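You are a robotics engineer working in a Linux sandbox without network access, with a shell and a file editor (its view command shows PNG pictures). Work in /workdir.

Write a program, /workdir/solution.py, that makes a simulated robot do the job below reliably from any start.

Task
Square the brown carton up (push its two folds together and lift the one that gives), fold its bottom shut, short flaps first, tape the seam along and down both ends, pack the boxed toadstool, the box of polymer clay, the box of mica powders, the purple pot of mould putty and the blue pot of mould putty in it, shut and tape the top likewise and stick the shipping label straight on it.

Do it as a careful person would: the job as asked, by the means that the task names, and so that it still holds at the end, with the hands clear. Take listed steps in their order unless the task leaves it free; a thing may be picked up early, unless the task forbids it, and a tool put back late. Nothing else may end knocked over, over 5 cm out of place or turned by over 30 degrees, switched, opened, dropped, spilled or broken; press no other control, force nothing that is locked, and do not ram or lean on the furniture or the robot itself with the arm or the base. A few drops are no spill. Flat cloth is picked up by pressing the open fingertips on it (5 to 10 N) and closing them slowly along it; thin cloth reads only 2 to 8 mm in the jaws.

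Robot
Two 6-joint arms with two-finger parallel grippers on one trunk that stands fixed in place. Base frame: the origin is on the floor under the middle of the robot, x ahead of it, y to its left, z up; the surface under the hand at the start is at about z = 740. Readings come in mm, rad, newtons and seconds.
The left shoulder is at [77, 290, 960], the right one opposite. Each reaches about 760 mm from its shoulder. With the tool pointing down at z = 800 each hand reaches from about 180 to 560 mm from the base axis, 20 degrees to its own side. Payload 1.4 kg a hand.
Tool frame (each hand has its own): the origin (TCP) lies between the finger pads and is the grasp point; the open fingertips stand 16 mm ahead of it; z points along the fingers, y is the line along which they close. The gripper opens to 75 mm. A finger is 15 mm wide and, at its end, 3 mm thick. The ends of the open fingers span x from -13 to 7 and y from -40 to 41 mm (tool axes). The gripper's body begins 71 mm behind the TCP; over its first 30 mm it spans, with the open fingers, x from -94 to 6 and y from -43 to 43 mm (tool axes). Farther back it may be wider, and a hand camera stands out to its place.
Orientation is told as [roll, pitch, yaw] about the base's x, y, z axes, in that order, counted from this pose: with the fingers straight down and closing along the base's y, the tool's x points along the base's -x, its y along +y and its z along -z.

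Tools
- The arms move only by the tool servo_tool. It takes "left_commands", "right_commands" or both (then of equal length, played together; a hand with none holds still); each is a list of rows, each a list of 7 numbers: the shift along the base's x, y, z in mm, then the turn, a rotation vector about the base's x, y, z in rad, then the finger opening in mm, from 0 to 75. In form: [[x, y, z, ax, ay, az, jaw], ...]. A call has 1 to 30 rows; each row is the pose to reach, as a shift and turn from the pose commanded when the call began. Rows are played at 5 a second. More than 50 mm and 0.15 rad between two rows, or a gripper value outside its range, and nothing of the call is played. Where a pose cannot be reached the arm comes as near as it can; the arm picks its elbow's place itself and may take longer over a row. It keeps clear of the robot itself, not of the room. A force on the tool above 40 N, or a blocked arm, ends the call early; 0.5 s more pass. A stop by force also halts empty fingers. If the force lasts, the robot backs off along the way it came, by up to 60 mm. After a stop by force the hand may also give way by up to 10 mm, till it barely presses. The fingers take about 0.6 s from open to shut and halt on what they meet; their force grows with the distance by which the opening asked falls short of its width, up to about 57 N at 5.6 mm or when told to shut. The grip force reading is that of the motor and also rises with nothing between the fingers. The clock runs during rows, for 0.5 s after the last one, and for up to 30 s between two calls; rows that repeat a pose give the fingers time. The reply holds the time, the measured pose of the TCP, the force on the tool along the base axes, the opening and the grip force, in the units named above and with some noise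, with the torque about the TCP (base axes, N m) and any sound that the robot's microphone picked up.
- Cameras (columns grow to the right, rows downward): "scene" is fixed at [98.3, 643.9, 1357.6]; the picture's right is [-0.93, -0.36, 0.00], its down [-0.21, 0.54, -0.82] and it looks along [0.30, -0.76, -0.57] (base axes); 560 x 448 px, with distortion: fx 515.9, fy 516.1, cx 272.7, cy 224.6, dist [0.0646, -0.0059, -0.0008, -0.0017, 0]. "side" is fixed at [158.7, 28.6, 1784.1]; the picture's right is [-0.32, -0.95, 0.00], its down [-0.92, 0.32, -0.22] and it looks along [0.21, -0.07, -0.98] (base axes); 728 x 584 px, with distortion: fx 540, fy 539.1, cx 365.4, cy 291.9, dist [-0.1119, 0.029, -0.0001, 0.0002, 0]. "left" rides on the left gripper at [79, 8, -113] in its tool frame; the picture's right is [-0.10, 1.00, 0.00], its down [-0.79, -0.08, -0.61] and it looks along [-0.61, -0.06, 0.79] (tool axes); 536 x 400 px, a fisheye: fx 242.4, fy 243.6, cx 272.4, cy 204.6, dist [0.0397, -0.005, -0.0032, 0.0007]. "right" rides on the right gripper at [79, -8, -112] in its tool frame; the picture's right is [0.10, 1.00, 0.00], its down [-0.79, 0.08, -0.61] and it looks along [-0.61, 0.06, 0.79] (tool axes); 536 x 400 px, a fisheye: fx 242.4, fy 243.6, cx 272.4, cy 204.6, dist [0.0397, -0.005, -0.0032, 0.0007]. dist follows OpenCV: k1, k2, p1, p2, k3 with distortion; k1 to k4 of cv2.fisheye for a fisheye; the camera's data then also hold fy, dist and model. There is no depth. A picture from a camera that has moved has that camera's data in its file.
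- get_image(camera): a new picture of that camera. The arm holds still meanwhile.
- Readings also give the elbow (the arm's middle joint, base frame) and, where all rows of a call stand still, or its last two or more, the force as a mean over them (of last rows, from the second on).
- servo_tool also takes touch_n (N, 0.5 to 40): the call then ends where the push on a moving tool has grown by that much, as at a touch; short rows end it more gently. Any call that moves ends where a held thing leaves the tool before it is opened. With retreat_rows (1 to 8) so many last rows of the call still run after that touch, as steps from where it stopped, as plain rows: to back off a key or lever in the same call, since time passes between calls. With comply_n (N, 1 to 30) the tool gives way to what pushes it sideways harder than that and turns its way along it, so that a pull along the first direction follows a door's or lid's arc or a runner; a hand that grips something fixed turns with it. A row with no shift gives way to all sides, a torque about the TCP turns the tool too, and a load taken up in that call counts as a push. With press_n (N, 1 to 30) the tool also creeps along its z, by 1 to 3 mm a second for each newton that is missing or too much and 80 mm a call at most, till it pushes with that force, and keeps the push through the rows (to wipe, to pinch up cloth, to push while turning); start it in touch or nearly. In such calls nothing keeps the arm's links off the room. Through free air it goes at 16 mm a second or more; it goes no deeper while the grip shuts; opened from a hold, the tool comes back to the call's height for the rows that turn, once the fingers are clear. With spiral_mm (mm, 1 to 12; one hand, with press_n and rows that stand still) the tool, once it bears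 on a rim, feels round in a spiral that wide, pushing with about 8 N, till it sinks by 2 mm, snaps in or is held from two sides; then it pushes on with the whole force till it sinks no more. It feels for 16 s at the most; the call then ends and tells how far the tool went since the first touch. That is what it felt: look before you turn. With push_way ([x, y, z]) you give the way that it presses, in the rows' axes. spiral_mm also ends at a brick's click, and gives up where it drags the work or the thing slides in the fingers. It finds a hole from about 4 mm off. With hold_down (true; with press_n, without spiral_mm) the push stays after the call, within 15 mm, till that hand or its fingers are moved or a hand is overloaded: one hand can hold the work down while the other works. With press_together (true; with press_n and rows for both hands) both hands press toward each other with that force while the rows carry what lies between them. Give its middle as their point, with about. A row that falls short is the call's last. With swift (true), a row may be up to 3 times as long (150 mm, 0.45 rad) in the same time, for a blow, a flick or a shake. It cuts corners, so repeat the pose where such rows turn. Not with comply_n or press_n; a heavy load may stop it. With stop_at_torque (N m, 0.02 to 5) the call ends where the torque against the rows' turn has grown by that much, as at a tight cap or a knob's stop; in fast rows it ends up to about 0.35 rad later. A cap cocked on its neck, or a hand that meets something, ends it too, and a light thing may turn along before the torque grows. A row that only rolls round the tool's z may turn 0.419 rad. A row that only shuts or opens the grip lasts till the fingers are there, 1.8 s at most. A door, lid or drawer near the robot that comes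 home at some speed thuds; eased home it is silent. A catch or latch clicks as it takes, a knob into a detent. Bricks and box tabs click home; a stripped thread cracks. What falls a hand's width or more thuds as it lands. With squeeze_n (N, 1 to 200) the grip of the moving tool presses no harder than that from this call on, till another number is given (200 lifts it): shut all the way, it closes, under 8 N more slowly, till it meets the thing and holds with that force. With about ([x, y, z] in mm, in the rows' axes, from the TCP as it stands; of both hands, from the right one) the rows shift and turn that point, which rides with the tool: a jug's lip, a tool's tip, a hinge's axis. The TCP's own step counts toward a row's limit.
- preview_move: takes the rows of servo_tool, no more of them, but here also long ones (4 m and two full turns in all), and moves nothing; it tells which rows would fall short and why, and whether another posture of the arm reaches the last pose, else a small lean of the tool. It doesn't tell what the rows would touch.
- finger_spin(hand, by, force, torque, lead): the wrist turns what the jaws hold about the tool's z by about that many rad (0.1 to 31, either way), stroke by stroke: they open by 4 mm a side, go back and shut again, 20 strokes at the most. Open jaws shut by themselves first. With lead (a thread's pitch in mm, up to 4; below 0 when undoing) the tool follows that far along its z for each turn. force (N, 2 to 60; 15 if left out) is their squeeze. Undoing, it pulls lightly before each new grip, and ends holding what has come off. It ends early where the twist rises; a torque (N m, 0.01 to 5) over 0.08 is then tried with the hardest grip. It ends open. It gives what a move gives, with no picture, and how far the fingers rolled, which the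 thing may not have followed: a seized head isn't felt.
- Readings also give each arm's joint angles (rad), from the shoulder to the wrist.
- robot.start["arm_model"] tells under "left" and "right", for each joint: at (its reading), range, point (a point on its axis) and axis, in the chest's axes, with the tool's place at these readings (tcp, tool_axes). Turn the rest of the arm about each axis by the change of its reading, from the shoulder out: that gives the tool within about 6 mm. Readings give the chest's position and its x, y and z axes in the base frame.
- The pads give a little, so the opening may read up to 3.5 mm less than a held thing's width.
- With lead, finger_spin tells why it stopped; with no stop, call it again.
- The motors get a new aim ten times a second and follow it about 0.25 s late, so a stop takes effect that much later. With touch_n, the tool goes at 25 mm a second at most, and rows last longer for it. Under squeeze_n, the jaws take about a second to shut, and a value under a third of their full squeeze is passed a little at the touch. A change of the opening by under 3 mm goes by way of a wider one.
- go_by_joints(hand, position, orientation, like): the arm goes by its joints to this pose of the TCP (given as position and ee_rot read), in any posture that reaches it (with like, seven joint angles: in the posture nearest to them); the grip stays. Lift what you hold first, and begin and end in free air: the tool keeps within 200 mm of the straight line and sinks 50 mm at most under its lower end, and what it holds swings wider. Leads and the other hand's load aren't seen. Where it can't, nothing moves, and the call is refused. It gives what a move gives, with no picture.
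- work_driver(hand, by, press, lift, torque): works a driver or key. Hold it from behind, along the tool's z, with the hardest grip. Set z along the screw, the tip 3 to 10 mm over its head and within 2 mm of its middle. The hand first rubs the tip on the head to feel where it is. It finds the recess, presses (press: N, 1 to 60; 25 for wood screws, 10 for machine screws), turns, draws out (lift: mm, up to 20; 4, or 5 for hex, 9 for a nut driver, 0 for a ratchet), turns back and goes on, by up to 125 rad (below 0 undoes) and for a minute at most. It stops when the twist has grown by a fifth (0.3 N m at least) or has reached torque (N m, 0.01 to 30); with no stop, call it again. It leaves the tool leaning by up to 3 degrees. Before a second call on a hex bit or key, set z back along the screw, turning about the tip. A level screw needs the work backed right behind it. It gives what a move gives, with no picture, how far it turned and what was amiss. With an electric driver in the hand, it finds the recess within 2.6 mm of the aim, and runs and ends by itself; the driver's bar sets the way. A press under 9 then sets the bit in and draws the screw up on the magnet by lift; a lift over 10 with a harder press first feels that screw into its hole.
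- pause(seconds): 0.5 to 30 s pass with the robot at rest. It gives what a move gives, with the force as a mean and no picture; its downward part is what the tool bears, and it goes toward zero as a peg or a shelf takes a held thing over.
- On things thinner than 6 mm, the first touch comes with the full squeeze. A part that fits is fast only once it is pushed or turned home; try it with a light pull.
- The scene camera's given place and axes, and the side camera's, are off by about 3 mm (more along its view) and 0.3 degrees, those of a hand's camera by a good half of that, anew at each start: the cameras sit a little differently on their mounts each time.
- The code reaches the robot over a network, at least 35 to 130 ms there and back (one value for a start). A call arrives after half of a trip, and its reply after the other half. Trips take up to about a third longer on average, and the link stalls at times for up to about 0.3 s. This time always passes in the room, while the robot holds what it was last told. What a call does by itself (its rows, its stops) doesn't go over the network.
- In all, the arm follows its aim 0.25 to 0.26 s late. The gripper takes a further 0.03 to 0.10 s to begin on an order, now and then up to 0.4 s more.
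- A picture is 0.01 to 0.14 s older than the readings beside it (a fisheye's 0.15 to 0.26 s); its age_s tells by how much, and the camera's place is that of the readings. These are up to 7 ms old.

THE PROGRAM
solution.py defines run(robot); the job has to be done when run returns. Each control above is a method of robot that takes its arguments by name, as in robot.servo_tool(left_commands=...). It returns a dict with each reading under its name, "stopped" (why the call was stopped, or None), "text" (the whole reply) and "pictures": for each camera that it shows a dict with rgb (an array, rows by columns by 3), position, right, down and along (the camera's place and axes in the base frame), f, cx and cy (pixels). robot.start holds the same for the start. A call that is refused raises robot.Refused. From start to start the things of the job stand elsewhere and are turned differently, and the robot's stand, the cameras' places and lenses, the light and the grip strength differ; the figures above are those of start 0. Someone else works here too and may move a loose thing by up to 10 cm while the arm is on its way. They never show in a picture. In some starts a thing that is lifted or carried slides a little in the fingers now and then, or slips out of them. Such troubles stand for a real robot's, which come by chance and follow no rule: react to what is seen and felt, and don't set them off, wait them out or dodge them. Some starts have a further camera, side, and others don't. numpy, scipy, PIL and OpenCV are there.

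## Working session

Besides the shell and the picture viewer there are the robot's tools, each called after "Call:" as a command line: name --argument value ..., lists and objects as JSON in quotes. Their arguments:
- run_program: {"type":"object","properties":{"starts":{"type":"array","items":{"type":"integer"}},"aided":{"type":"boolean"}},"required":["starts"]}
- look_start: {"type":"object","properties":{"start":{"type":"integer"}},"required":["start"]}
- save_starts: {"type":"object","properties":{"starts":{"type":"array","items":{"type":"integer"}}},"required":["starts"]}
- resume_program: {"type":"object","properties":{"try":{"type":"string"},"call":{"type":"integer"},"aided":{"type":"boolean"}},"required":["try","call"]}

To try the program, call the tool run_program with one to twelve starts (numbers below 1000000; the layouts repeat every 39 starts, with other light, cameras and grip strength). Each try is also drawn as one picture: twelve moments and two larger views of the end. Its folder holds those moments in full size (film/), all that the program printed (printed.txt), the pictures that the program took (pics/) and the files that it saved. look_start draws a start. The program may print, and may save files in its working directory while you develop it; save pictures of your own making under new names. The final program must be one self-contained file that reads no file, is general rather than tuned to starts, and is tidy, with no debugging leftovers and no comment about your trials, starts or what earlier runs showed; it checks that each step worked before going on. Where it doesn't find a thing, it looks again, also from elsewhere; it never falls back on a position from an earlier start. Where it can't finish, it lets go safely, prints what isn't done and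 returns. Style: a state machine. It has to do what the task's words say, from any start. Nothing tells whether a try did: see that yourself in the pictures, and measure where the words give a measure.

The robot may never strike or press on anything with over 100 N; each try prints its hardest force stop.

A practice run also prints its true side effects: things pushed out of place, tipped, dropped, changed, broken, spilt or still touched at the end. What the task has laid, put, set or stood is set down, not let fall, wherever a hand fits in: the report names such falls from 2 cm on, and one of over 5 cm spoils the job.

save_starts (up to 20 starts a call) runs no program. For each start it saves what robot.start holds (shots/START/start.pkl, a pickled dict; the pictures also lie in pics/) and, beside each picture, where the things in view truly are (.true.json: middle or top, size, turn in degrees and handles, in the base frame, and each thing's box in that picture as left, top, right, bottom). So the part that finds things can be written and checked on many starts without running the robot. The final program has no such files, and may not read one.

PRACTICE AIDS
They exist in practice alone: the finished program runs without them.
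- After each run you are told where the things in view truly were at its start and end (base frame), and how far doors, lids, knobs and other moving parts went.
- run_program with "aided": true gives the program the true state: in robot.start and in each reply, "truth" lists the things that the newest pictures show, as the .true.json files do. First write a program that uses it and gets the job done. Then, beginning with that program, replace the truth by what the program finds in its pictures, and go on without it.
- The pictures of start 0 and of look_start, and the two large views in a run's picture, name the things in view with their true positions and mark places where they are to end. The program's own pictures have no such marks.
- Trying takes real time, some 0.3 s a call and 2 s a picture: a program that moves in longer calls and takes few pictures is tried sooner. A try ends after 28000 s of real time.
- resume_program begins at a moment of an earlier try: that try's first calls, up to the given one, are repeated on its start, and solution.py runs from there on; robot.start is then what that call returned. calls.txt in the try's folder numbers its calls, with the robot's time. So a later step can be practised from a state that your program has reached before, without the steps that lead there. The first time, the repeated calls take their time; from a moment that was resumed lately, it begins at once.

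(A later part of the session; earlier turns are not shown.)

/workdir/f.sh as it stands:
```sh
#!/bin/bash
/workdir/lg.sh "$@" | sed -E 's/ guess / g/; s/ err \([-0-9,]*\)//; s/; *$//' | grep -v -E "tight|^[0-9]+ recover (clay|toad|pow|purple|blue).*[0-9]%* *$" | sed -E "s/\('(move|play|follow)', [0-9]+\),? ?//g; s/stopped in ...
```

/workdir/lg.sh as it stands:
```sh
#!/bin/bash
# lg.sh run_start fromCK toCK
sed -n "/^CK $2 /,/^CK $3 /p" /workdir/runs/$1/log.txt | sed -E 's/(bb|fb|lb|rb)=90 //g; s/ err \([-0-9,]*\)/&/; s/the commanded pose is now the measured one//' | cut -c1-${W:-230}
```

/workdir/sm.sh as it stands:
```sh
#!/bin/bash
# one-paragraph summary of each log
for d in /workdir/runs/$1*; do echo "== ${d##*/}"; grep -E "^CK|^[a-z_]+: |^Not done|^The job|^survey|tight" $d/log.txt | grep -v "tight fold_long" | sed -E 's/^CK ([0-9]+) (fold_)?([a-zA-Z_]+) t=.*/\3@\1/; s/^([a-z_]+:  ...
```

Call:
run_program --starts '[0,3,6,8,11,13,15,17]' --aided true

```text
start 0: the program ran to its end; ended at 538 s after 383 calls; force stops 0; side effects: pk carton right is still touched; pk carton back is still touched; pk carton left is still touched; pk cast is still touched; picture: runs/079_start0/film.png
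truly, at the start (base frame, mm): brown carton middle [304.0, -113.0, 742.0], turned -85.0 degrees; boxed toadstool middle [444.0, 34.0, 761.0], turned -29.0 degrees; brown carton inside top [260.0, -116.0, 818.0], turned -85.0 degrees; box of polymer clay middle [561.0, 48.0, 757.0], turned -9.0 degrees; box of mica powders middle [473.0, 170.0, 756.0], turned 106.0 degrees; pot of mould putty middle [385.0, 164.0, 761.0], turned 79.0 degrees; pot of mould putty middle [298.0, 50.0, 761.0], turned 152.0 degrees; shipping label middle [606.0, -346.0, 815.0], turned -109.0 degrees; brown carton back wall middle [316.0, -262.0, 751.0], turned to 178.0 degrees (shut 90.0, open 0.0); brown carton back top flap middle [405.0, -255.0, 751.0], turned to 0.0 degrees (shut 90.0, open 0.0); brown carton front top flap middle [393.0, -106.0, 742.0], turned to 0.0 degrees (shut 90.0, open 0.0); brown carton left wall middle [302.0, -83.0, 748.0], turned to 2.0 degrees (shut 90.0, open 0.0); brown carton back bottom flap middle [228.0, -269.0, 751.0], turned to 0.0 degrees (shut 90.0, open 0.0); brown carton left top flap middle [386.0, -76.0, 748.0], turned to 0.0 degrees (shut 90.0, open 0.0); brown carton front bottom flap middle [216.0, -120.0, 742.0], turned to 0.0 degrees (shut 90.0, open 0.0); brown carton left bottom flap middle [217.0, -90.0, 748.0], turned to 0.0 degrees (shut 90.0, open 0.0)
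truly, at the end (base frame, mm): brown carton middle [375.0, -120.0, 759.0], turned -79.0 degrees; boxed toadstool middle [462.0, 72.0, 761.0], turned -33.0 degrees; brown carton inside top [331.0, -116.0, 836.0], turned -79.0 degrees; box of polymer clay middle [561.0, 48.0, 757.0], turned -9.0 degrees; box of mica powders middle [473.0, 170.0, 756.0], turned 106.0 degrees; pot of mould putty middle [385.0, 164.0, 761.0], turned 79.0 degrees; pot of mould putty middle [282.0, 60.0, 761.0], turned 158.0 degrees; shipping label middle [606.0, -346.0, 815.0], turned -109.0 degrees; brown carton right wall middle [403.0, -250.0, 847.0], turned to 58.6 degrees (shut 90.0, open 0.0); brown carton left wall middle [362.0, -44.0, 815.0], turned to 58.6 degrees (shut 90.0, open 0.0); brown carton back wall middle [389.0, -174.0, 902.0], turned to 121.4 degrees (shut 90.0, open 0.0); brown carton right bottom flap middle [320.0, -267.0, 849.0], turned to -0.3 degrees (shut 90.0, open 0.0); brown carton left bottom flap middle [278.0, -60.0, 817.0], turned to 0.0 degrees (shut 90.0, open 0.0); brown carton back bottom flap middle [302.0, -191.0, 904.0], turned to 0.2 degrees (shut 90.0, open 0.0); brown carton right top flap middle [486.0, -234.0, 844.0], turned to -0.2 degrees (shut 90.0, open 0.0); brown carton left top flap middle [445.0, -27.0, 813.0], turned to 0.1 degrees (shut 90.0, open 0.0)
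truly, parts that move: brown carton back wall turns from 90 (shut) to 0 (open) degrees: 178 at the start, 100.3 to 178 on the way, 121.4 at the end; brown carton back top flap turns from 90 (shut) to 0 (open) degrees: 0 at the start, 0 to 0.1 on the way, 0.1 at the end; brown carton front top flap turns from 90 (shut) to 0 (open) degrees: 0 at the start, 0 to 1.3 on the way, 1.2 at the end; brown carton left wall turns from 90 (shut) to 0 (open) degrees: 2 at the start, 2 to 79.7 on the way, 58.6 at the end; brown carton back bottom flap turns from 90 (shut) to 0 (open) degrees: 0 at the start, 0 to 0.2 on the way, 0.2 at the end; brown carton left top flap turns from 90 (shut) to 0 (open) degrees: 0 at the start, -0.3 to 0.1 on the way, 0.1 at the end; brown carton front bottom flap turns from 90 (shut) to 0 (open) degrees: 0 at the start, 0 to 1.1 on the way, 1.1 at the end; brown carton left bottom flap turns from 90 (shut) to 0 (open) degrees: 0 at the start, 0 to 0 on the way, 0 at the end

start 3: the program ran to its end; ended at 1705 s after 1064 calls; force stops 2, the hardest at 41 N; side effects: pk carton front top is still touched; pk carton back top is still touched; picture: runs/079_start3/film.png
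truly, at the start (base frame, mm): brown carton middle [454.0, -55.0, 742.0], turned -109.0 degrees; boxed toadstool middle [372.0, 129.0, 761.0], turned -9.0 degrees; brown carton inside top [411.0, -40.0, 818.0], turned -109.0 degrees; box of polymer clay middle [295.0, 237.0, 757.0], turned 101.0 degrees; box of mica powders middle [521.0, 131.0, 756.0], turned 147.0 degrees; pot of mould putty middle [392.0, 237.0, 761.0], turned 87.0 degrees; pot of mould putty middle [539.0, 247.0, 761.0], turned -63.0 degrees; shipping label middle [684.0, -383.0, 815.0], turned -68.0 degrees; brown carton back bottom flap middle [321.0, -167.0, 751.0], turned to 0.0 degrees (shut 90.0, open 0.0); brown carton front bottom flap middle [370.0, -26.0, 742.0], turned to 0.0 degrees (shut 90.0, open 0.0); brown carton back wall middle [405.0, -196.0, 751.0], turned to 178.0 degrees (shut 90.0, open 0.0); brown carton left bottom flap middle [383.0, 1.0, 748.0], turned to 0.0 degrees (shut 90.0, open 0.0); brown carton left wall middle [463.0, -26.0, 748.0], turned to 2.0 degrees (shut 90.0, open 0.0); brown carton back top flap middle [489.0, -225.0, 751.0], turned to 0.0 degrees (shut 90.0, open 0.0); brown carton front top flap middle [538.0, -84.0, 742.0], turned to 0.0 degrees (shut 90.0, open 0.0); brown carton left top flap middle [544.0, -54.0, 748.0], turned to 0.0 degrees (shut 90.0, open 0.0)
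truly, at the end (base frame, mm): brown carton middle [489.0, -67.0, 792.0], turned -53.0 degrees; boxed toadstool middle [436.0, -188.0, 768.0], turned -47.0 degrees; brown carton inside top [428.0, -113.0, 748.0], turned -53.0 degrees; box of polymer clay middle [506.0, -145.0, 764.0], turned 125.0 degrees; box of mica powders middle [393.0, -124.0, 762.0], turned -48.0 degrees; pot of mould putty middle [411.0, -39.0, 768.0], turned -177.0 degrees; pot of mould putty middle [466.0, -83.0, 764.0], turned 176.0 degrees; shipping label middle [684.0, -383.0, 815.0], turned -68.0 degrees; brown carton left top flap middle [389.0, -59.0, 840.0], turned to 89.2 degrees (shut 90.0, open 0.0); brown carton front top flap middle [460.0, -89.0, 852.0], turned to 77.1 degrees (shut 90.0, open 0.0); brown carton left wall middle [365.0, -30.0, 792.0], turned to 88.4 degrees (shut 90.0, open 0.0); brown carton right top flap middle [470.0, -170.0, 840.0], turned to 88.5 degrees (shut 90.0, open 0.0); brown carton back top flap middle [345.0, -182.0, 865.0], turned to -55.0 degrees (shut 90.0, open 0.0); brown carton back wall middle [369.0, -163.0, 792.0], turned to 91.6 degrees (shut 90.0, open 0.0); brown carton left bottom flap middle [389.0, -59.0, 745.0], turned to 89.7 degrees (shut 90.0, open 0.0); brown carton right wall middle [494.0, -200.0, 792.0], turned to 88.4 degrees (shut 90.0, open 0.0)
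truly, parts that move: brown carton back bottom flap turns from 90 (shut) to 0 (open) degrees: 0 at the start, -19.1 to 90.3 on the way, 90 at the end; brown carton front bottom flap turns from 90 (shut) to 0 (open) degrees: 0 at the start, -2.9 to 90.3 on the way, 90 at the end; brown carton back wall turns from 90 (shut) to 0 (open) degrees: 178 at the start, 45 to 178 on the way, 91.6 at the end; brown carton left bottom flap turns from 90 (shut) to 0 (open) degrees: 0 at the start, 0 to 144.3 on the way, 89.7 at the end; brown carton left wall turns from 90 (shut) to 0 (open) degrees: 2 at the start, 2 to 135 on the way, 88.4 at the end; brown carton back top flap turns from 90 (shut) to 0 (open) degrees: 0 at the start, -100 to 1 on the way, -55 at the end; brown carton front top flap turns from 90 (shut) to 0 (open) degrees: 0 at the start, -22.6 to 77.1 on the way, 77.1 at the end; brown carton left top flap turns from 90 (shut) to 0 (open) degrees: 0 at the start, -16.9 to 130 on the way, 89.2 at the end

start 6: the program ran to its end; ended at 1480 s after 902 calls; force stops 0; side effects: pk carton front top is still touched; picture: runs/079_start6/film.png
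truly, at the start (base frame, mm): brown carton middle [353.0, -194.0, 742.0], turned -80.0 degrees; boxed toadstool middle [392.0, 20.0, 761.0], turned 4.0 degrees; brown carton inside top [309.0, -202.0, 818.0], turned -80.0 degrees; box of polymer clay middle [399.0, 141.0, 757.0], turned 68.0 degrees; box of mica powders middle [488.0, -4.0, 756.0], turned 62.0 degrees; pot of mould putty middle [269.0, 30.0, 761.0], turned -147.0 degrees; pot of mould putty middle [270.0, 128.0, 761.0], turned 116.0 degrees; shipping label middle [707.0, -439.0, 815.0], turned -128.0 degrees; brown carton left wall middle [347.0, -165.0, 748.0], turned to 2.0 degrees (shut 90.0, open 0.0); brown carton left bottom flap middle [264.0, -180.0, 748.0], turned to 0.0 degrees (shut 90.0, open 0.0); brown carton front bottom flap middle [265.0, -210.0, 742.0], turned to 0.0 degrees (shut 90.0, open 0.0); brown carton left top flap middle [431.0, -150.0, 748.0], turned to 0.0 degrees (shut 90.0, open 0.0); brown carton front top flap middle [440.0, -179.0, 742.0], turned to 0.0 degrees (shut 90.0, open 0.0); brown carton back wall middle [379.0, -342.0, 751.0], turned to 178.0 degrees (shut 90.0, open 0.0); brown carton back bottom flap middle [292.0, -358.0, 751.0], turned to 0.0 degrees (shut 90.0, open 0.0); brown carton right wall middle [385.0, -372.0, 744.0], turned to 2.0 degrees (shut 90.0, open 0.0)
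truly, at the end (base frame, mm): brown carton middle [447.0, -148.0, 792.0], turned -56.0 degrees; boxed toadstool middle [392.0, -270.0, 768.0], turned -57.0 degrees; brown carton inside top [383.0, -191.0, 748.0], turned -56.0 degrees; box of polymer clay middle [449.0, -226.0, 764.0], turned 128.0 degrees; pot of mould putty middle [375.0, -118.0, 768.0], turned -116.0 degrees; pot of mould putty middle [414.0, -168.0, 766.0], turned 84.0 degrees; shipping label middle [707.0, -439.0, 815.0], turned -128.0 degrees; brown carton left top flap middle [347.0, -135.0, 840.0], turned to 88.7 degrees (shut 90.0, open 0.0); brown carton back top flap middle [305.0, -249.0, 875.0], turned to -32.5 degrees (shut 90.0, open 0.0); brown carton left wall middle [325.0, -104.0, 792.0], turned to 88.2 degrees (shut 90.0, open 0.0); brown carton front top flap middle [419.0, -167.0, 862.0], turned to 59.9 degrees (shut 90.0, open 0.0); brown carton left bottom flap middle [347.0, -135.0, 745.0], turned to 89.7 degrees (shut 90.0, open 0.0); brown carton back wall middle [322.0, -238.0, 792.0], turned to 91.8 degrees (shut 90.0, open 0.0); brown carton right top flap middle [422.0, -251.0, 841.0], turned to 86.8 degrees (shut 90.0, open 0.0); brown carton front bottom flap middle [415.0, -170.0, 742.0], turned to 90.0 degrees (shut 90.0, open 0.0); brown carton back bottom flap middle [353.0, -216.0, 742.0], turned to 90.0 degrees (shut 90.0, open 0.0)
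truly, parts that move: brown carton left wall turns from 90 (shut) to 0 (open) degrees: 2 at the start, 2 to 135 on the way, 88.2 at the end; brown carton left bottom flap turns from 90 (shut) to 0 (open) degrees: 0 at the start, 0 to 155.1 on the way, 89.7 at the end; brown carton front bottom flap turns from 90 (shut) to 0 (open) degrees: 0 at the start, -4.3 to 90.3 on the way, 90 at the end; brown carton left top flap turns from 90 (shut) to 0 (open) degrees: 0 at the start, -20.2 to 130 on the way, 88.7 at the end; brown carton front top flap turns from 90 (shut) to 0 (open) degrees: 0 at the start, -17.7 to 70.3 on the way, 59.9 at the end; brown carton back wall turns from 90 (shut) to 0 (open) degrees: 178 at the start, 45 to 178 on the way, 91.8 at the end; brown carton back bottom flap turns from 90 (shut) to 0 (open) degrees: 0 at the start, -22.8 to 90.3 on the way, 90 at the end; brown carton right wall turns from 90 (shut) to 0 (open) degrees: 2 at the start, 2 to 135 on the way, 88.2 at the end

start 8: the program ran to its end; ended at 1740 s after 1067 calls; force stops 1, the hardest at 44 N; side effects: none; picture: runs/079_start8/film.png
truly, at the start (base frame, mm): brown carton middle [401.0, -42.0, 742.0], turned -70.0 degrees; boxed toadstool middle [540.0, 221.0, 761.0], turned -120.0 degrees; brown carton inside top [359.0, -57.0, 818.0], turned -70.0 degrees; box of polymer clay middle [344.0, 150.0, 757.0], turned 118.0 degrees; box of mica powders middle [575.0, 76.0, 756.0], turned -100.0 degrees; pot of mould putty middle [436.0, 182.0, 761.0], turned 30.0 degrees; pot of mould putty middle [299.0, 251.0, 761.0], turned -52.0 degrees; shipping label middle [705.0, -348.0, 815.0], turned -92.0 degrees; brown carton left bottom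 flap middle [311.0, -43.0, 748.0], turned to 0.0 degrees (shut 90.0, open 0.0); brown carton front bottom flap middle [318.0, -72.0, 742.0], turned to 0.0 degrees (shut 90.0, open 0.0); brown carton left wall middle [391.0, -13.0, 748.0], turned to 2.0 degrees (shut 90.0, open 0.0); brown carton back bottom flap middle [369.0, -213.0, 751.0], turned to 0.0 degrees (shut 90.0, open 0.0); brown carton back wall middle [453.0, -182.0, 751.0], turned to 178.0 degrees (shut 90.0, open 0.0); brown carton right wall middle [463.0, -211.0, 744.0], turned to 2.0 degrees (shut 90.0, open 0.0); brown carton left top flap middle [470.0, 16.0, 748.0], turned to 0.0 degrees (shut 90.0, open 0.0); brown carton front top flap middle [484.0, -11.0, 742.0], turned to 0.0 degrees (shut 90.0, open 0.0)
truly, at the end (base frame, mm): brown carton middle [497.0, -49.0, 792.0], turned -50.0 degrees; boxed toadstool middle [455.0, -169.0, 768.0], turned 125.0 degrees; brown carton inside top [438.0, -99.0, 748.0], turned -50.0 degrees; box of polymer clay middle [518.0, -129.0, 764.0], turned 133.0 degrees; box of mica powders middle [390.0, -85.0, 763.0], turned -52.0 degrees; pot of mould putty middle [464.0, -75.0, 764.0], turned 169.0 degrees; pot of mould putty middle [421.0, -23.0, 768.0], turned 2.0 degrees; shipping label middle [705.0, -348.0, 815.0], turned -92.0 degrees; red tape gun middle [521.0, -560.0, 773.0], turned 86.0 degrees; short wall middle [547.0, -725.0, 785.0], turned -90.0 degrees; short wall middle [587.0, -725.0, 785.0], turned -90.0 degrees; wall rack middle [608.0, -725.0, 750.0], turned -90.0 degrees; long wall middle [629.0, -725.0, 785.0], turned -90.0 degrees; brown carton front top flap middle [474.0, -69.0, 866.0], turned to 52.3 degrees (shut 90.0, open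 0.0); long wall middle [671.0, -725.0, 785.0], turned -90.0 degrees; brown carton left top flap middle [396.0, -48.0, 840.0], turned to 88.3 degrees (shut 90.0, open 0.0)
truly, parts that move: brown carton left bottom flap turns from 90 (shut) to 0 (open) degrees: 0 at the start, 0 to 154.5 on the way, 89.7 at the end; brown carton front bottom flap turns from 90 (shut) to 0 (open) degrees: 0 at the start, -2.6 to 90.3 on the way, 90 at the end; brown carton left wall turns from 90 (shut) to 0 (open) degrees: 2 at the start, 2 to 135 on the way, 88.3 at the end; brown carton back bottom flap turns from 90 (shut) to 0 (open) degrees: 0 at the start, -22.5 to 90.3 on the way, 90 at the end; brown carton back wall turns from 90 (shut) to 0 (open) degrees: 178 at the start, 45 to 178 on the way, 91.7 at the end; brown carton right wall turns from 90 (shut) to 0 (open) degrees: 2 at the start, 2 to 135 on the way, 88.3 at the end; brown carton left top flap turns from 90 (shut) to 0 (open) degrees: 0 at the start, -13.2 to 130 on the way, 88.3 at the end; brown carton front top flap turns from 90 (shut) to 0 (open) degrees: 0 at the start, -18.8 to 90.3 on the way, 52.3 at the end

start 11: the program ran to its end; ended at 1580 s after 977 calls; force stops 0; side effects: none; picture: runs/079_start11/film.png
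truly, at the start (base frame, mm): brown carton middle [437.0, -100.0, 742.0], turned -87.0 degrees; boxed toadstool middle [449.0, 125.0, 761.0], turned -159.0 degrees; brown carton inside top [392.0, -103.0, 818.0], turned -87.0 degrees; box of polymer clay middle [515.0, 239.0, 757.0], turned 12.0 degrees; box of mica powders middle [568.0, 76.0, 756.0], turned 156.0 degrees; pot of mould putty middle [617.0, 219.0, 761.0], turned 30.0 degrees; pot of mould putty middle [408.0, 239.0, 761.0], turned 136.0 degrees; shipping label middle [735.0, -402.0, 815.0], turned -98.0 degrees; red tape gun middle [439.0, -498.0, 769.0], turned 5.0 degrees; brown carton right bottom flap middle [362.0, -285.0, 744.0], turned to -0.0 degrees (shut 90.0, open 0.0); brown carton back bottom flap middle [356.0, -255.0, 751.0], turned to 0.0 degrees (shut 90.0, open 0.0); brown carton right wall middle [447.0, -280.0, 744.0], turned to 2.0 degrees (shut 90.0, open 0.0); brown carton back wall middle [445.0, -250.0, 751.0], turned to 178.0 degrees (shut 90.0, open 0.0); brown carton back top flap middle [534.0, -245.0, 751.0], turned to 0.0 degrees (shut 90.0, open 0.0); short wall middle [595.0, -775.0, 785.0], turned -90.0 degrees; short wall middle [637.0, -775.0, 785.0], turned -90.0 degrees
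truly, at the end (base frame, mm): brown carton middle [524.0, -27.0, 792.0], turned -42.0 degrees; shipping label middle [496.0, -63.0, 845.0], turned -132.0 degrees; brown carton left top flap middle [424.0, -40.0, 839.0], turned to 89.9 degrees (shut 90.0, open 0.0); brown carton right top flap middle [526.0, -132.0, 839.0], turned to 89.9 degrees (shut 90.0, open 0.0); brown carton back top flap middle [451.0, -116.0, 843.0], turned to 89.9 degrees (shut 90.0, open 0.0); brown carton front top flap middle [499.0, -55.0, 843.0], turned to 90.2 degrees (shut 90.0, open 0.0); brown carton left wall middle [395.0, -15.0, 792.0], turned to 88.2 degrees (shut 90.0, open 0.0); brown carton right wall middle [555.0, -157.0, 792.0], turned to 88.2 degrees (shut 90.0, open 0.0); brown carton back wall middle [426.0, -145.0, 792.0], turned to 91.8 degrees (shut 90.0, open 0.0); red tape gun middle [439.0, -500.0, 769.0], turned 6.0 degrees; label feeder middle [760.0, -406.0, 777.0], turned -98.0 degrees
truly, parts that move: brown carton right bottom flap turns from 90 (shut) to 0 (open) degrees: -0 at the start, -2 to 139.2 on the way, 89.7 at the end; brown carton back bottom flap turns from 90 (shut) to 0 (open) degrees: 0 at the start, -19.7 to 90.3 on the way, 90 at the end; brown carton right wall turns from 90 (shut) to 0 (open) degrees: 2 at the start, 2 to 135 on the way, 88.2 at the end; brown carton back wall turns from 90 (shut) to 0 (open) degrees: 178 at the start, 45 to 178 on the way, 91.8 at the end; brown carton back top flap turns from 90 (shut) to 0 (open) degrees: 0 at the start, -7.7 to 90.3 on the way, 89.9 at the end; brown carton left bottom flap turns from 90 (shut) to 0 (open) degrees: 0 at the start, 0 to 153.8 on the way, 89.7 at the end; brown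 carton left wall turns from 90 (shut) to 0 (open) degrees: 2 at the start, 2 to 135 on the way, 88.2 at the end; brown carton front bottom flap turns from 90 (shut) to 0 (open) degrees: 0 at the start, -2.4 to 90.3 on the way, 90 at the end

start 13: the program ran to its end; ended at 1649 s after 993 calls; force stops 0; side effects: none; picture: runs/079_start13/film.png
truly, at the start (base frame, mm): boxed toadstool middle [523.0, 158.0, 761.0], turned 6.0 degrees; brown carton inside top [478.0, 1.0, 818.0], turned -104.0 degrees; box of polymer clay middle [652.0, 173.0, 757.0], turned 32.0 degrees; box of mica powders middle [511.0, 277.0, 756.0], turned -39.0 degrees; pot of mould putty middle [412.0, 246.0, 761.0], turned -110.0 degrees; pot of mould putty middle [395.0, 355.0, 761.0], turned -168.0 degrees; shipping label middle [712.0, -186.0, 815.0], turned -120.0 degrees; brown carton left bottom flap middle [446.0, 40.0, 748.0], turned to 0.0 degrees (shut 90.0, open 0.0); brown carton front bottom flap middle [435.0, 12.0, 742.0], turned to 0.0 degrees (shut 90.0, open 0.0); red tape gun middle [464.0, -333.0, 769.0], turned 0.0 degrees; brown carton left wall middle [528.0, 20.0, 748.0], turned to 2.0 degrees (shut 90.0, open 0.0); brown carton right bottom flap middle [396.0, -164.0, 744.0], turned to -0.0 degrees (shut 90.0, open 0.0); brown carton back bottom flap middle [400.0, -134.0, 751.0], turned to 0.0 degrees (shut 90.0, open 0.0); brown carton right wall middle [479.0, -184.0, 744.0], turned to 2.0 degrees (shut 90.0, open 0.0); brown carton left top flap middle [611.0, 0.0, 748.0], turned to 0.0 degrees (shut 90.0, open 0.0); brown carton back wall middle [486.0, -155.0, 751.0], turned to 178.0 degrees (shut 90.0, open 0.0)
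truly, at the end (base frame, mm): brown carton middle [522.0, -12.0, 792.0], turned -40.0 degrees; shipping label middle [492.0, -48.0, 845.0], turned -129.0 degrees; brown carton left top flap middle [423.0, -27.0, 839.0], turned to 89.8 degrees (shut 90.0, open 0.0); brown carton back top flap middle [452.0, -103.0, 843.0], turned to 89.9 degrees (shut 90.0, open 0.0); brown carton front top flap middle [498.0, -41.0, 843.0], turned to 90.2 degrees (shut 90.0, open 0.0); brown carton left wall middle [393.0, -4.0, 792.0], turned to 88.3 degrees (shut 90.0, open 0.0); brown carton right top flap middle [527.0, -117.0, 839.0], turned to 89.8 degrees (shut 90.0, open 0.0); brown carton back wall middle [427.0, -133.0, 792.0], turned to 91.7 degrees (shut 90.0, open 0.0); red tape gun middle [465.0, -335.0, 769.0], turned -1.0 degrees; brown carton right wall middle [557.0, -141.0, 792.0], turned to 88.3 degrees (shut 90.0, open 0.0); label feeder middle [735.0, -199.0, 777.0], turned -120.0 degrees
truly, parts that move: brown carton left bottom flap turns from 90 (shut) to 0 (open) degrees: 0 at the start, 0 to 152.3 on the way, 89.7 at the end; brown carton front bottom flap turns from 90 (shut) to 0 (open) degrees: 0 at the start, -2.5 to 90.3 on the way, 90 at the end; brown carton left wall turns from 90 (shut) to 0 (open) degrees: 2 at the start, 2 to 135 on the way, 88.3 at the end; brown carton right bottom flap turns from 90 (shut) to 0 (open) degrees: -0 at the start, -0.7 to 134.3 on the way, 89.7 at the end; brown carton back bottom flap turns from 90 (shut) to 0 (open) degrees: 0 at the start, -16.8 to 90.3 on the way, 90 at the end; brown carton right wall turns from 90 (shut) to 0 (open) degrees: 2 at the start, 2 to 135 on the way, 88.3 at the end; brown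 carton left top flap turns from 90 (shut) to 0 (open) degrees: 0 at the start, -12.2 to 130 on the way, 89.8 at the end; brown carton back wall turns from 90 (shut) to 0 (open) degrees: 178 at the start, 45 to 178 on the way, 91.7 at the end

start 15: the program ran to its end; ended at 1206 s after 741 calls; force stops 0; side effects: none; picture: runs/079_start15/film.png
truly, at the start (base frame, mm): brown carton middle [475.0, -181.0, 742.0], turned -71.0 degrees; boxed toadstool middle [504.0, -7.0, 761.0], turned 82.0 degrees; brown carton inside top [432.0, -196.0, 818.0], turned -71.0 degrees; box of polymer clay middle [463.0, 128.0, 757.0], turned -101.0 degrees; box of mica powders middle [607.0, 71.0, 756.0], turned 46.0 degrees; pot of mould putty middle [398.0, -1.0, 761.0], turned 172.0 degrees; pot of mould putty middle [384.0, 81.0, 761.0], turned 177.0 degrees; shipping label middle [703.0, -505.0, 815.0], turned -114.0 degrees; brown carton left bottom flap middle [385.0, -180.0, 748.0], turned to 0.0 degrees (shut 90.0, open 0.0); brown carton front bottom flap middle [390.0, -210.0, 742.0], turned to 0.0 degrees (shut 90.0, open 0.0); brown carton left wall middle [465.0, -153.0, 748.0], turned to 2.0 degrees (shut 90.0, open 0.0); brown carton back bottom flap middle [439.0, -352.0, 751.0], turned to 0.0 degrees (shut 90.0, open 0.0); brown carton back wall middle [523.0, -323.0, 751.0], turned to 178.0 degrees (shut 90.0, open 0.0); brown carton left top flap middle [545.0, -126.0, 748.0], turned to 0.0 degrees (shut 90.0, open 0.0); brown carton front top flap middle [559.0, -153.0, 742.0], turned to 0.0 degrees (shut 90.0, open 0.0); brown carton back top flap middle [607.0, -295.0, 751.0], turned to 0.0 degrees (shut 90.0, open 0.0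)
truly, at the end (base frame, mm): brown carton middle [513.0, -173.0, 792.0], turned -54.0 degrees; boxed toadstool middle [463.0, -284.0, 768.0], turned -60.0 degrees; brown carton inside top [451.0, -218.0, 748.0], turned -54.0 degrees; box of polymer clay middle [529.0, -248.0, 764.0], turned 129.0 degrees; box of mica powders middle [402.0, -199.0, 763.0], turned 130.0 degrees; pot of mould putty middle [396.0, 5.0, 761.0], turned 172.0 degrees; pot of mould putty middle [384.0, 81.0, 761.0], turned 177.0 degrees; shipping label middle [703.0, -505.0, 815.0], turned -114.0 degrees; brown carton left top flap middle [382.0, -125.0, 876.0], turned to -16.0 degrees (shut 90.0, open 0.0); brown carton left wall middle [389.0, -133.0, 792.0], turned to 89.0 degrees (shut 90.0, open 0.0); brown carton left bottom flap middle [412.0, -164.0, 746.0], turned to 89.8 degrees (shut 90.0, open 0.0); brown carton front top flap middle [517.0, -170.0, 881.0], turned to -7.1 degrees (shut 90.0, open 0.0); brown carton front bottom flap middle [482.0, -195.0, 742.0], turned to 90.1 degrees (shut 90.0, open 0.0); brown carton back bottom flap middle [422.0, -243.0, 742.0], turned to 90.1 degrees (shut 90.0, open 0.0); brown carton back wall middle [391.0, -266.0, 792.0], turned to 91.0 degrees (shut 90.0, open 0.0); brown carton back top flap middle [388.0, -268.0, 881.0], turned to -6.4 degrees (shut 90.0, open 0.0)
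truly, parts that move: brown carton left bottom flap turns from 90 (shut) to 0 (open) degrees: 0 at the start, 0 to 146.7 on the way, 89.8 at the end; brown carton front bottom flap turns from 90 (shut) to 0 (open) degrees: 0 at the start, -2.2 to 90.3 on the way, 90.1 at the end; brown carton left wall turns from 90 (shut) to 0 (open) degrees: 2 at the start, 2 to 135 on the way, 89 at the end; brown carton back bottom flap turns from 90 (shut) to 0 (open) degrees: 0 at the start, -22 to 90.3 on the way, 90.1 at the end; brown carton back wall turns from 90 (shut) to 0 (open) degrees: 178 at the start, 45 to 178 on the way, 91 at the end; brown carton left top flap turns from 90 (shut) to 0 (open) degrees: 0 at the start, -16 to 0 on the way, -16 at the end; brown carton front top flap turns from 90 (shut) to 0 (open) degrees: 0 at the start, -7.2 to 2.1 on the way, -7.1 at the end; brown carton back top flap turns from 90 (shut) to 0 (open) degrees: 0 at the start, -6.5 to 3.2 on the way, -6.4 at the end

start 17: the program ran to its end; ended at 825 s after 509 calls; force stops 0; side effects: none; picture: runs/079_start17/film.png
truly, at the start (base frame, mm): brown carton middle [384.0, -173.0, 742.0], turned -87.0 degrees; boxed toadstool middle [444.0, -9.0, 761.0], turned 9.0 degrees; brown carton inside top [340.0, -176.0, 818.0], turned -87.0 degrees; box of polymer clay middle [433.0, 74.0, 757.0], turned 176.0 degrees; box of mica powders middle [519.0, 118.0, 756.0], turned -94.0 degrees; pot of mould putty middle [275.0, 40.0, 761.0], turned -77.0 degrees; pot of mould putty middle [306.0, 150.0, 761.0], turned 179.0 degrees; shipping label middle [611.0, -432.0, 815.0], turned -84.0 degrees; brown carton back bottom flap middle [303.0, -328.0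, 751.0], turned to 0.0 degrees (shut 90.0, open 0.0); brown carton front bottom flap middle [296.0, -178.0, 742.0], turned to 0.0 degrees (shut 90.0, open 0.0); brown carton left bottom flap middle [298.0, -148.0, 748.0], turned to 0.0 degrees (shut 90.0, open 0.0); brown carton back wall middle [392.0, -323.0, 751.0], turned to 178.0 degrees (shut 90.0, open 0.0); brown carton right bottom flap middle [309.0, -357.0, 744.0], turned to -0.0 degrees (shut 90.0, open 0.0); brown carton left wall middle [383.0, -143.0, 748.0], turned to 2.0 degrees (shut 90.0, open 0.0); brown carton right wall middle [394.0, -353.0, 744.0], turned to 2.0 degrees (shut 90.0, open 0.0); brown carton back top flap middle [481.0, -318.0, 751.0], turned to 0.0 degrees (shut 90.0, open 0.0)
truly, at the end (base frame, mm): brown carton middle [377.0, -184.0, 742.0], turned -92.0 degrees; boxed toadstool middle [445.0, -3.0, 761.0], turned 2.0 degrees; brown carton inside top [333.0, -183.0, 818.0], turned -92.0 degrees; box of polymer clay middle [433.0, 74.0, 757.0], turned 176.0 degrees; box of mica powders middle [519.0, 118.0, 756.0], turned -94.0 degrees; pot of mould putty middle [275.0, 40.0, 761.0], turned -77.0 degrees; pot of mould putty middle [306.0, 150.0, 761.0], turned 179.0 degrees; shipping label middle [611.0, -432.0, 815.0], turned -84.0 degrees; brown carton back top flap middle [461.0, -325.0, 806.0], turned to 0.1 degrees (shut 90.0, open 0.0); brown carton back wall middle [372.0, -321.0, 806.0], turned to 156.4 degrees (shut 90.0, open 0.0); brown carton left bottom flap middle [294.0, -144.0, 775.0], turned to 0.1 degrees (shut 90.0, open 0.0); brown carton left wall middle [379.0, -147.0, 776.0], turned to 23.6 degrees (shut 90.0, open 0.0); brown carton right top flap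 middle [456.0, -362.0, 772.0], turned to -0.4 degrees (shut 90.0, open 0.0); brown carton right wall middle [371.0, -359.0, 772.0], turned to 23.6 degrees (shut 90.0, open 0.0); brown carton back bottom flap middle [284.0, -318.0, 806.0], turned to 0.1 degrees (shut 90.0, open 0.0); brown carton left top flap middle [464.0, -150.0, 776.0], turned to -0.0 degrees (shut 90.0, open 0.0)
truly, parts that move: brown carton back bottom flap turns from 90 (shut) to 0 (open) degrees: 0 at the start, 0 to 0.1 on the way, 0.1 at the end; brown carton front bottom flap turns from 90 (shut) to 0 (open) degrees: 0 at the start, 0 to 0.7 on the way, 0.7 at the end; brown carton left bottom flap turns from 90 (shut) to 0 (open) degrees: 0 at the start, 0 to 0.1 on the way, 0.1 at the end; brown carton back wall turns from 90 (shut) to 0 (open) degrees: 178 at the start, 100.1 to 178 on the way, 156.4 at the end; brown carton right bottom flap turns from 90 (shut) to 0 (open) degrees: -0 at the start, -0.4 to -0 on the way, -0.3 at the end; brown carton left wall turns from 90 (shut) to 0 (open) degrees: 2 at the start, 2 to 79.9 on the way, 23.6 at the end; brown carton right wall turns from 90 (shut) to 0 (open) degrees: 2 at the start, 2 to 79.9 on the way, 23.6 at the end; brown carton back top flap turns from 90 (shut) to 0 (open) degrees: 0 at the start, 0 to 0.1 on the way, 0.1 at the end
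```

```bash
cd /workdir && sed -i 's/; s\/(Not done/; s\/press_long\/press\/; s\/(Not done/' sm.sh && ./sm.sh 079
```

```text
== 079_start0
survey (306,-188,94) (-4,-1,-1,0) 0.69 (1,2,0,0) (2,1,0,0) (-1,1,1,0) (-1,1,0,0) (-1,1,0,0) (-1,0,1,0) (-1,0,1,0) park_gun@77 square@104 [[square: the walls do not come upright]] recover@137 square@173 [[square: the walls do not come upright]] recover@195 square@221 [[square: stopped in row 14 (right hand): the held thing left the tool; the commanded pose is now the measured one]] recover@245 square@267 [[square: stopped in row 12 (right hand): the held thing left the tool; the commanded pose is now the measured one]] recover@292 square@314 [[square: the walls do not come upright]] recover@336 square@362 [[square: the walls do not come upright]] recover@383 Not done: shutting and taping the bott 

== 079_start11
survey (441,-174,93) (1,0,0,0) 0.76 (-2,-1,-1,0) (-2,1,0,0) (2,1,-1,0) (2,0,0,0) (2,0,0,0) (2,-1,0,0) (4,2,0,0) park_gun@79 square@103 stand_up@146 short@164 short@193 long@222 press@252 tape@262 turn_over@322 stand_up@349 flare@372 pack@403 pack@440 pack@479 pack@506 pack@546 pack@583 pack@608 short@650 short@679 long@708 [[fold_long_flaps: a pose is out of reach]] recover@728 press@750 tape@762 take_label@821 lay_label@839 smooth_label@866 return_gun@897 [[return_gun: the tape gun has moved]] recover@915 park_gun@934 return_gun@958 finish@975 None@977 The job is done. 

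== 079_start13
survey (501,-83,76) (-1,-2,0,0) 0.80 (-1,-2,0,0) (-3,0,-1,0) (2,-2,0,0) (2,0,-1,0) (3,0,0,0) (1,1,0,0) (3,1,0,0) park_gun@74 square@99 stand_up@141 short@161 short@190 long@222 press@248 tape@258 turn_over@316 stand_up@340 flare@359 pack@393 [[pack: the box of polymer clay has moved]] recover@400 pack@453 pack@487 pack@520 [[pack: the box of mica powders has moved]] recover@526 pack@564 pack@590 pack@626 pack@664 pack@691 short@731 short@761 long@792 [[fold_long_flaps: a pose is out of reach]] recover@811 press@833 tape@843 take_label@902 lay_label@920 smooth_label@943 return_gun@972 finish@989 None@993 The job is done. 

== 079_start15
survey (495,-250,108) (-4,1,0,0) 0.74 (1,2,1,0) (2,2,0,0) (-1,1,0,0) (0,1,0,0) (0,1,0,0) (0,1,0,0) (-1,0,0,0) park_gun@77 square@104 stand_up@149 short@167 short@199 long@232 press@262 [[press_flaps: the long flaps do not lie flat]] recover@273 press@299 [[press_flaps: the long flaps do not lie flat]] recover@310 place_carton@331 press@352 tape@362 turn_over@416 flare@440 pack@468 pack@508 pack@550 pack@575 pack@617 [[pack: the purple pot of mould putty has moved]] recover@627 pack@655 [[pack: the purple pot of mould putty has moved]] recover@665 pack@693 [[pack: the purple pot of mould putty has moved]] recover@703 pack@731 [[pack: the purple pot of mould putty has moved]] recover@741 Not done: packing the purple pot of mo 

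== 079_start17
survey (387,-243,92) (0,5,0,0) 0.68 (0,1,0,0) (-1,1,0,0) (1,-1,-1,0) (0,-1,0,0) (1,0,0,0) (0,0,0,0) (0,0,0,0) park_gun@75 square@101 [[square: stopped in row 11 (right hand): the held thing left the tool; the commanded pose is now the measured one]] recover@135 square@191 square@235 square@289 square@343 square@397 [[square: the walls do not come upright]] recover@429 square@485 None@509 Not done: shutting and taping the bott 

== 079_start3
[[survey: not everything is to be seen]] recover@80 survey@84 survey (425,-120,71) (-4,5,0,0) 0.78 (0,0,-1,0) (0,0,0,0) (1,0,0,0) (1,-1,0,0) (1,-1,0,0) (1,-1,0,0) (0,-2,0,0) park_gun@161 square@185 stand_up@228 short@247 short@277 long@307 press@335 tape@347 turn_over@408 stand_up@434 flare@455 pack@482 pack@518 pack@557 pack@584 pack@622 pack@660 [[pack: the left hand has no hold of the blue pot of mould putty]] recover@669 pack@719 pack@743 short@781 short@810 long@840 [[fold_long_flaps: stopped in row 21 (right hand): the force on the tool passed its limit at 41 N (the readings are from after the stop); the commanded pose is now the measured one]] recover@860 place_carton@906 long@926 [[fold_long_flaps: stopped in row 21 (right hand): the force on the tool passed its limit at 41 N (the readings are from after the stop); the commanded pose is now the measured one]] recover@946 long@970 [[fold_long_flaps: stopped in row 21 (right hand): the arm was blocked; the commanded pose is now the measured one]] recover@989 place_carton@1014 long@1033 long@1051 [[fold_long_flaps: a pose is out of reach]] recover@1064 Not done: shutting and taping the top, 

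== 079_start6
survey (359,-271,100) (-7,-3,0,0) 0.68 (-2,-1,0,0) (-1,1,0,0) (1,0,1,0) (1,0,0,0) (2,-1,-1,0) (1,0,0,0) (2,0,0,0) park_gun@73 square@99 [[square: the walls do not come upright]] recover@131 square@176 stand_up@212 short@234 short@266 long@300 press@334 tape@344 turn_over@402 stand_up@432 flare@454 pack@480 [[pack: stopped in row 5 (left hand): the held thing left the tool; the commanded pose is now the measured one]] recover@490 pack@511 pack@546 pack@584 pack@612 pack@653 pack@691 short@730 short@760 long@789 [[fold_long_flaps: a pose is out of reach]] recover@807 long@829 [[fold_long_flaps: a pose is out of reach]] recover@838 long@860 [[fold_long_flaps: a pose is out of reach]] recover@869 long@893 [[fold_long_flaps: a pose is out of reach]] recover@902 Not done: shutting and taping the top, 

== 079_start8
survey (425,-109,110) (-1,3,0,0) 0.62 (-1,-2,0,0) (-1,0,0,0) (0,-1,0,0) (1,0,0,0) (1,-1,-1,0) (0,-1,0,0) (0,-1,0,0) park_gun@78 square@103 [[square: stopped in row 11 (right hand): the held thing left the tool; the commanded pose is now the measured one]] recover@137 square@216 stand_up@249 short@269 short@299 long@333 press@360 tape@370 turn_over@431 stand_up@460 flare@485 pack@510 pack@546 pack@583 pack@621 pack@657 pack@682 short@722 short@752 long@781 [[fold_long_flaps: stopped in row 21 (right hand): the force on the tool passed its limit at 44 N (the readings are from after the stop); the commanded pose is now the measured one]] recover@801 long@825 [[fold_long_flaps: a pose is out of reach]] recover@844 place_carton@883 press@901 tape@911 press@968 tape@978 [[tape: stopped in row 9 (right hand): the held thing left the tool; the commanded pose is now the measured one]] recover@1019 park_gun@1037 [[park_gun: the right hand has no hold of the tape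 gun]] recover@1044 park_gun@1060 [[park_gun: the right hand has no hold of the tape gun]] recover@1067 Not done: shutting and taping the top, 
```

```bash
cd /workdir && F='s/(bb|bt|fb|ft|lb|lt|rb|rt)=[-0-9]+ //g'; for a in "0 104 137" "17 101 135" "6 99 131" "8 103 137" "3 185 228" "15 104 149"; do set -- $a; echo "-- $a"; ./f.sh 079_start$1 $2 $3 | grep -E "astride|raised|shifted|over|trouble" | sed -E "$F" | cut -c1-110; done; ./f.sh 079_start17 191 235 | sed -E "$F" | cut -c1-130;  ./f.sh 079_start0 173 195 | sed -E "$F" | cut -c1-130
```

```text
-- 0 104 137
8 astride lw=17 (301,-99,742|95,0) l(-3,4,1)w5 r(2,-1,1)w36 
9 raised15 lw=51 (303,-99,756|96,8) l(-4,5,1)w3 r(5,-18,-1)w47 
10 shifted lw=56 (388,-124,772|102,11) l(-1,16,1)w1 r(47,-44,18)w48 MOVED toadstool 26+MOVED putty2 4
11 trouble lw=56 (388,-124,772|102,11) l(-1,16,1)w1 r(47,-44,18)w48 
CK 137 recover t=227
-- 17 101 135
8 astride lw=18 (384,-156,742|92,0) l(1,4,3)w0 r(2,1,3)w36 
9 raised14 lw=55 (387,-156,751|93,5) l(0,4,2)w0 r(3,-17,-6)w46 
10 trouble lw=38 (387,-154,764|92,12) l(0,0,0)w0 r(0,0,0)w44 
CK 135 recover t=224
-- 6 99 131
8 astride lw=16 (350,-178,742|99,0) l(-5,5,1)w0 r(-1,0,1)w36 
9 raised14 lw=45 (354,-177,760|102,10) l(-6,4,1)w0 r(9,-17,1)w47 
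10 shifted lw=50 (378,-198,764|108,12) l(-16,18,-10)w0 r(32,-36,13)w48 
11 trouble lw=50 (378,-198,764|108,12) l(-16,18,-10)w0 r(32,-36,13)w48 
CK 131 recover t=224
-- 8 103 137
8 astride lw=17 (395,-26,742|109,0) l(-5,3,2)w0 r(1,0,2)w36 
9 raised12 lw=56 (398,-26,751|112,5) l(-6,4,2)w0 r(11,-14,-3)w46 
10 trouble lw=45 (399,-25,759|112,9) l(0,0,0)w0 r(0,0,0)w44 
CK 137 recover t=221
-- 3 185 228
9 astride lw=16 (456,-44,742|71,0) l(0,3,2)w0 r(1,1,1)w36 
10 raised13 lw=62 (455,-44,745|71,2) l(0,3,1)w0 r(-6,-14,-9)w48 
11 shifted lw=91 (448,-73,743|71,1) l(6,13,-11)w0 r(-1,-6,2)w45 MOVED powders 5
12 over lw=135 (446,-78,742|71,0) l(1,1,1)w0 r(3,0,7)w44 
-- 15 104 149
8 astride lw=18 (472,-166,742|108,0) l(-1,3,1)w0 r(2,-1,5)w36 
9 raised1 lw=70 (472,-167,743|107,1) l(-2,3,1)w0 r(-1,-5,-5)w45 
10 shifted lw=99 (487,-210,745|108,2) l(-2,1,-6)w0 r(-1,-4,2)w44 MOVED toadstool 5+MOVED putty 6
11 over lw=135 (492,-223,742|107,0) l(-1,-1,0)w0 r(4,-9,7)w44 
CK 191 square t=297
28 confirm carton r0(378,-222,88)c15[0,0,0,0] g(0,6,1,1,0,0,-2,0) 207/292/0% 
29 astride lw=11 (380,-149,750|88,4) l(-4,3,2)w1 r(1,-1,1)w36 
30 raised0 lw=11 (385,-134,749|86,4) l(-4,2,3)w1 r(-3,3,-8)w44 MOVED toadstool 6
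31 shifted lw=15 (387,-200,742|86,0) l(-2,-10,9)w1 r(-3,-7,-17)w44 
32 over lw=15 (387,-200,742|86,0) l(0,0,-1)w1 r(-4,-18,-21)w44 
33 find carton r0(382,-269,86)c15[0,0,0,0] g(-4,59,3,63,0,0,0,0) err NONE 89/335/17% 
34 find carton r0(382,-269,86)c15[0,0,0,0] g(-4,59,3,63,0,0,0,0) 91/336/17% 121/267/1% 265/344/0% 125/308/9% 57/307/13% 
35 find carton r0(382,-269,86)c15[0,0,0,0] g(0,4,1,0,0,0,0,0) 289/409/0% 
CK 235 square t=371
CK 173 square t=275
22 confirm carton r0(371,-188,93)c24[0,0,0,1] g(0,-1,0,-1,0,0,-4,-1) 179/265/0% 
23 astride lw=22 (370,-117,742|94,0) l(-3,5,0)w1 r(-1,1,1)w36 
24 raised6 lw=51 (373,-99,755|95,7) l(-3,5,1)w0 r(2,-10,-2)w46 
25 shifted lw=59 (376,-130,759|96,10) l(-9,21,-10)w0 r(5,-32,14)w49 MOVED toadstool 9
square: the walls do not come upright
TROUBLE [('square', 1541)] 
26 trouble lw=59 (376,-130,759|96,10) l(-9,21,-10)w0 r(5,-32,14)w49 
CK 195 recover t=308
```

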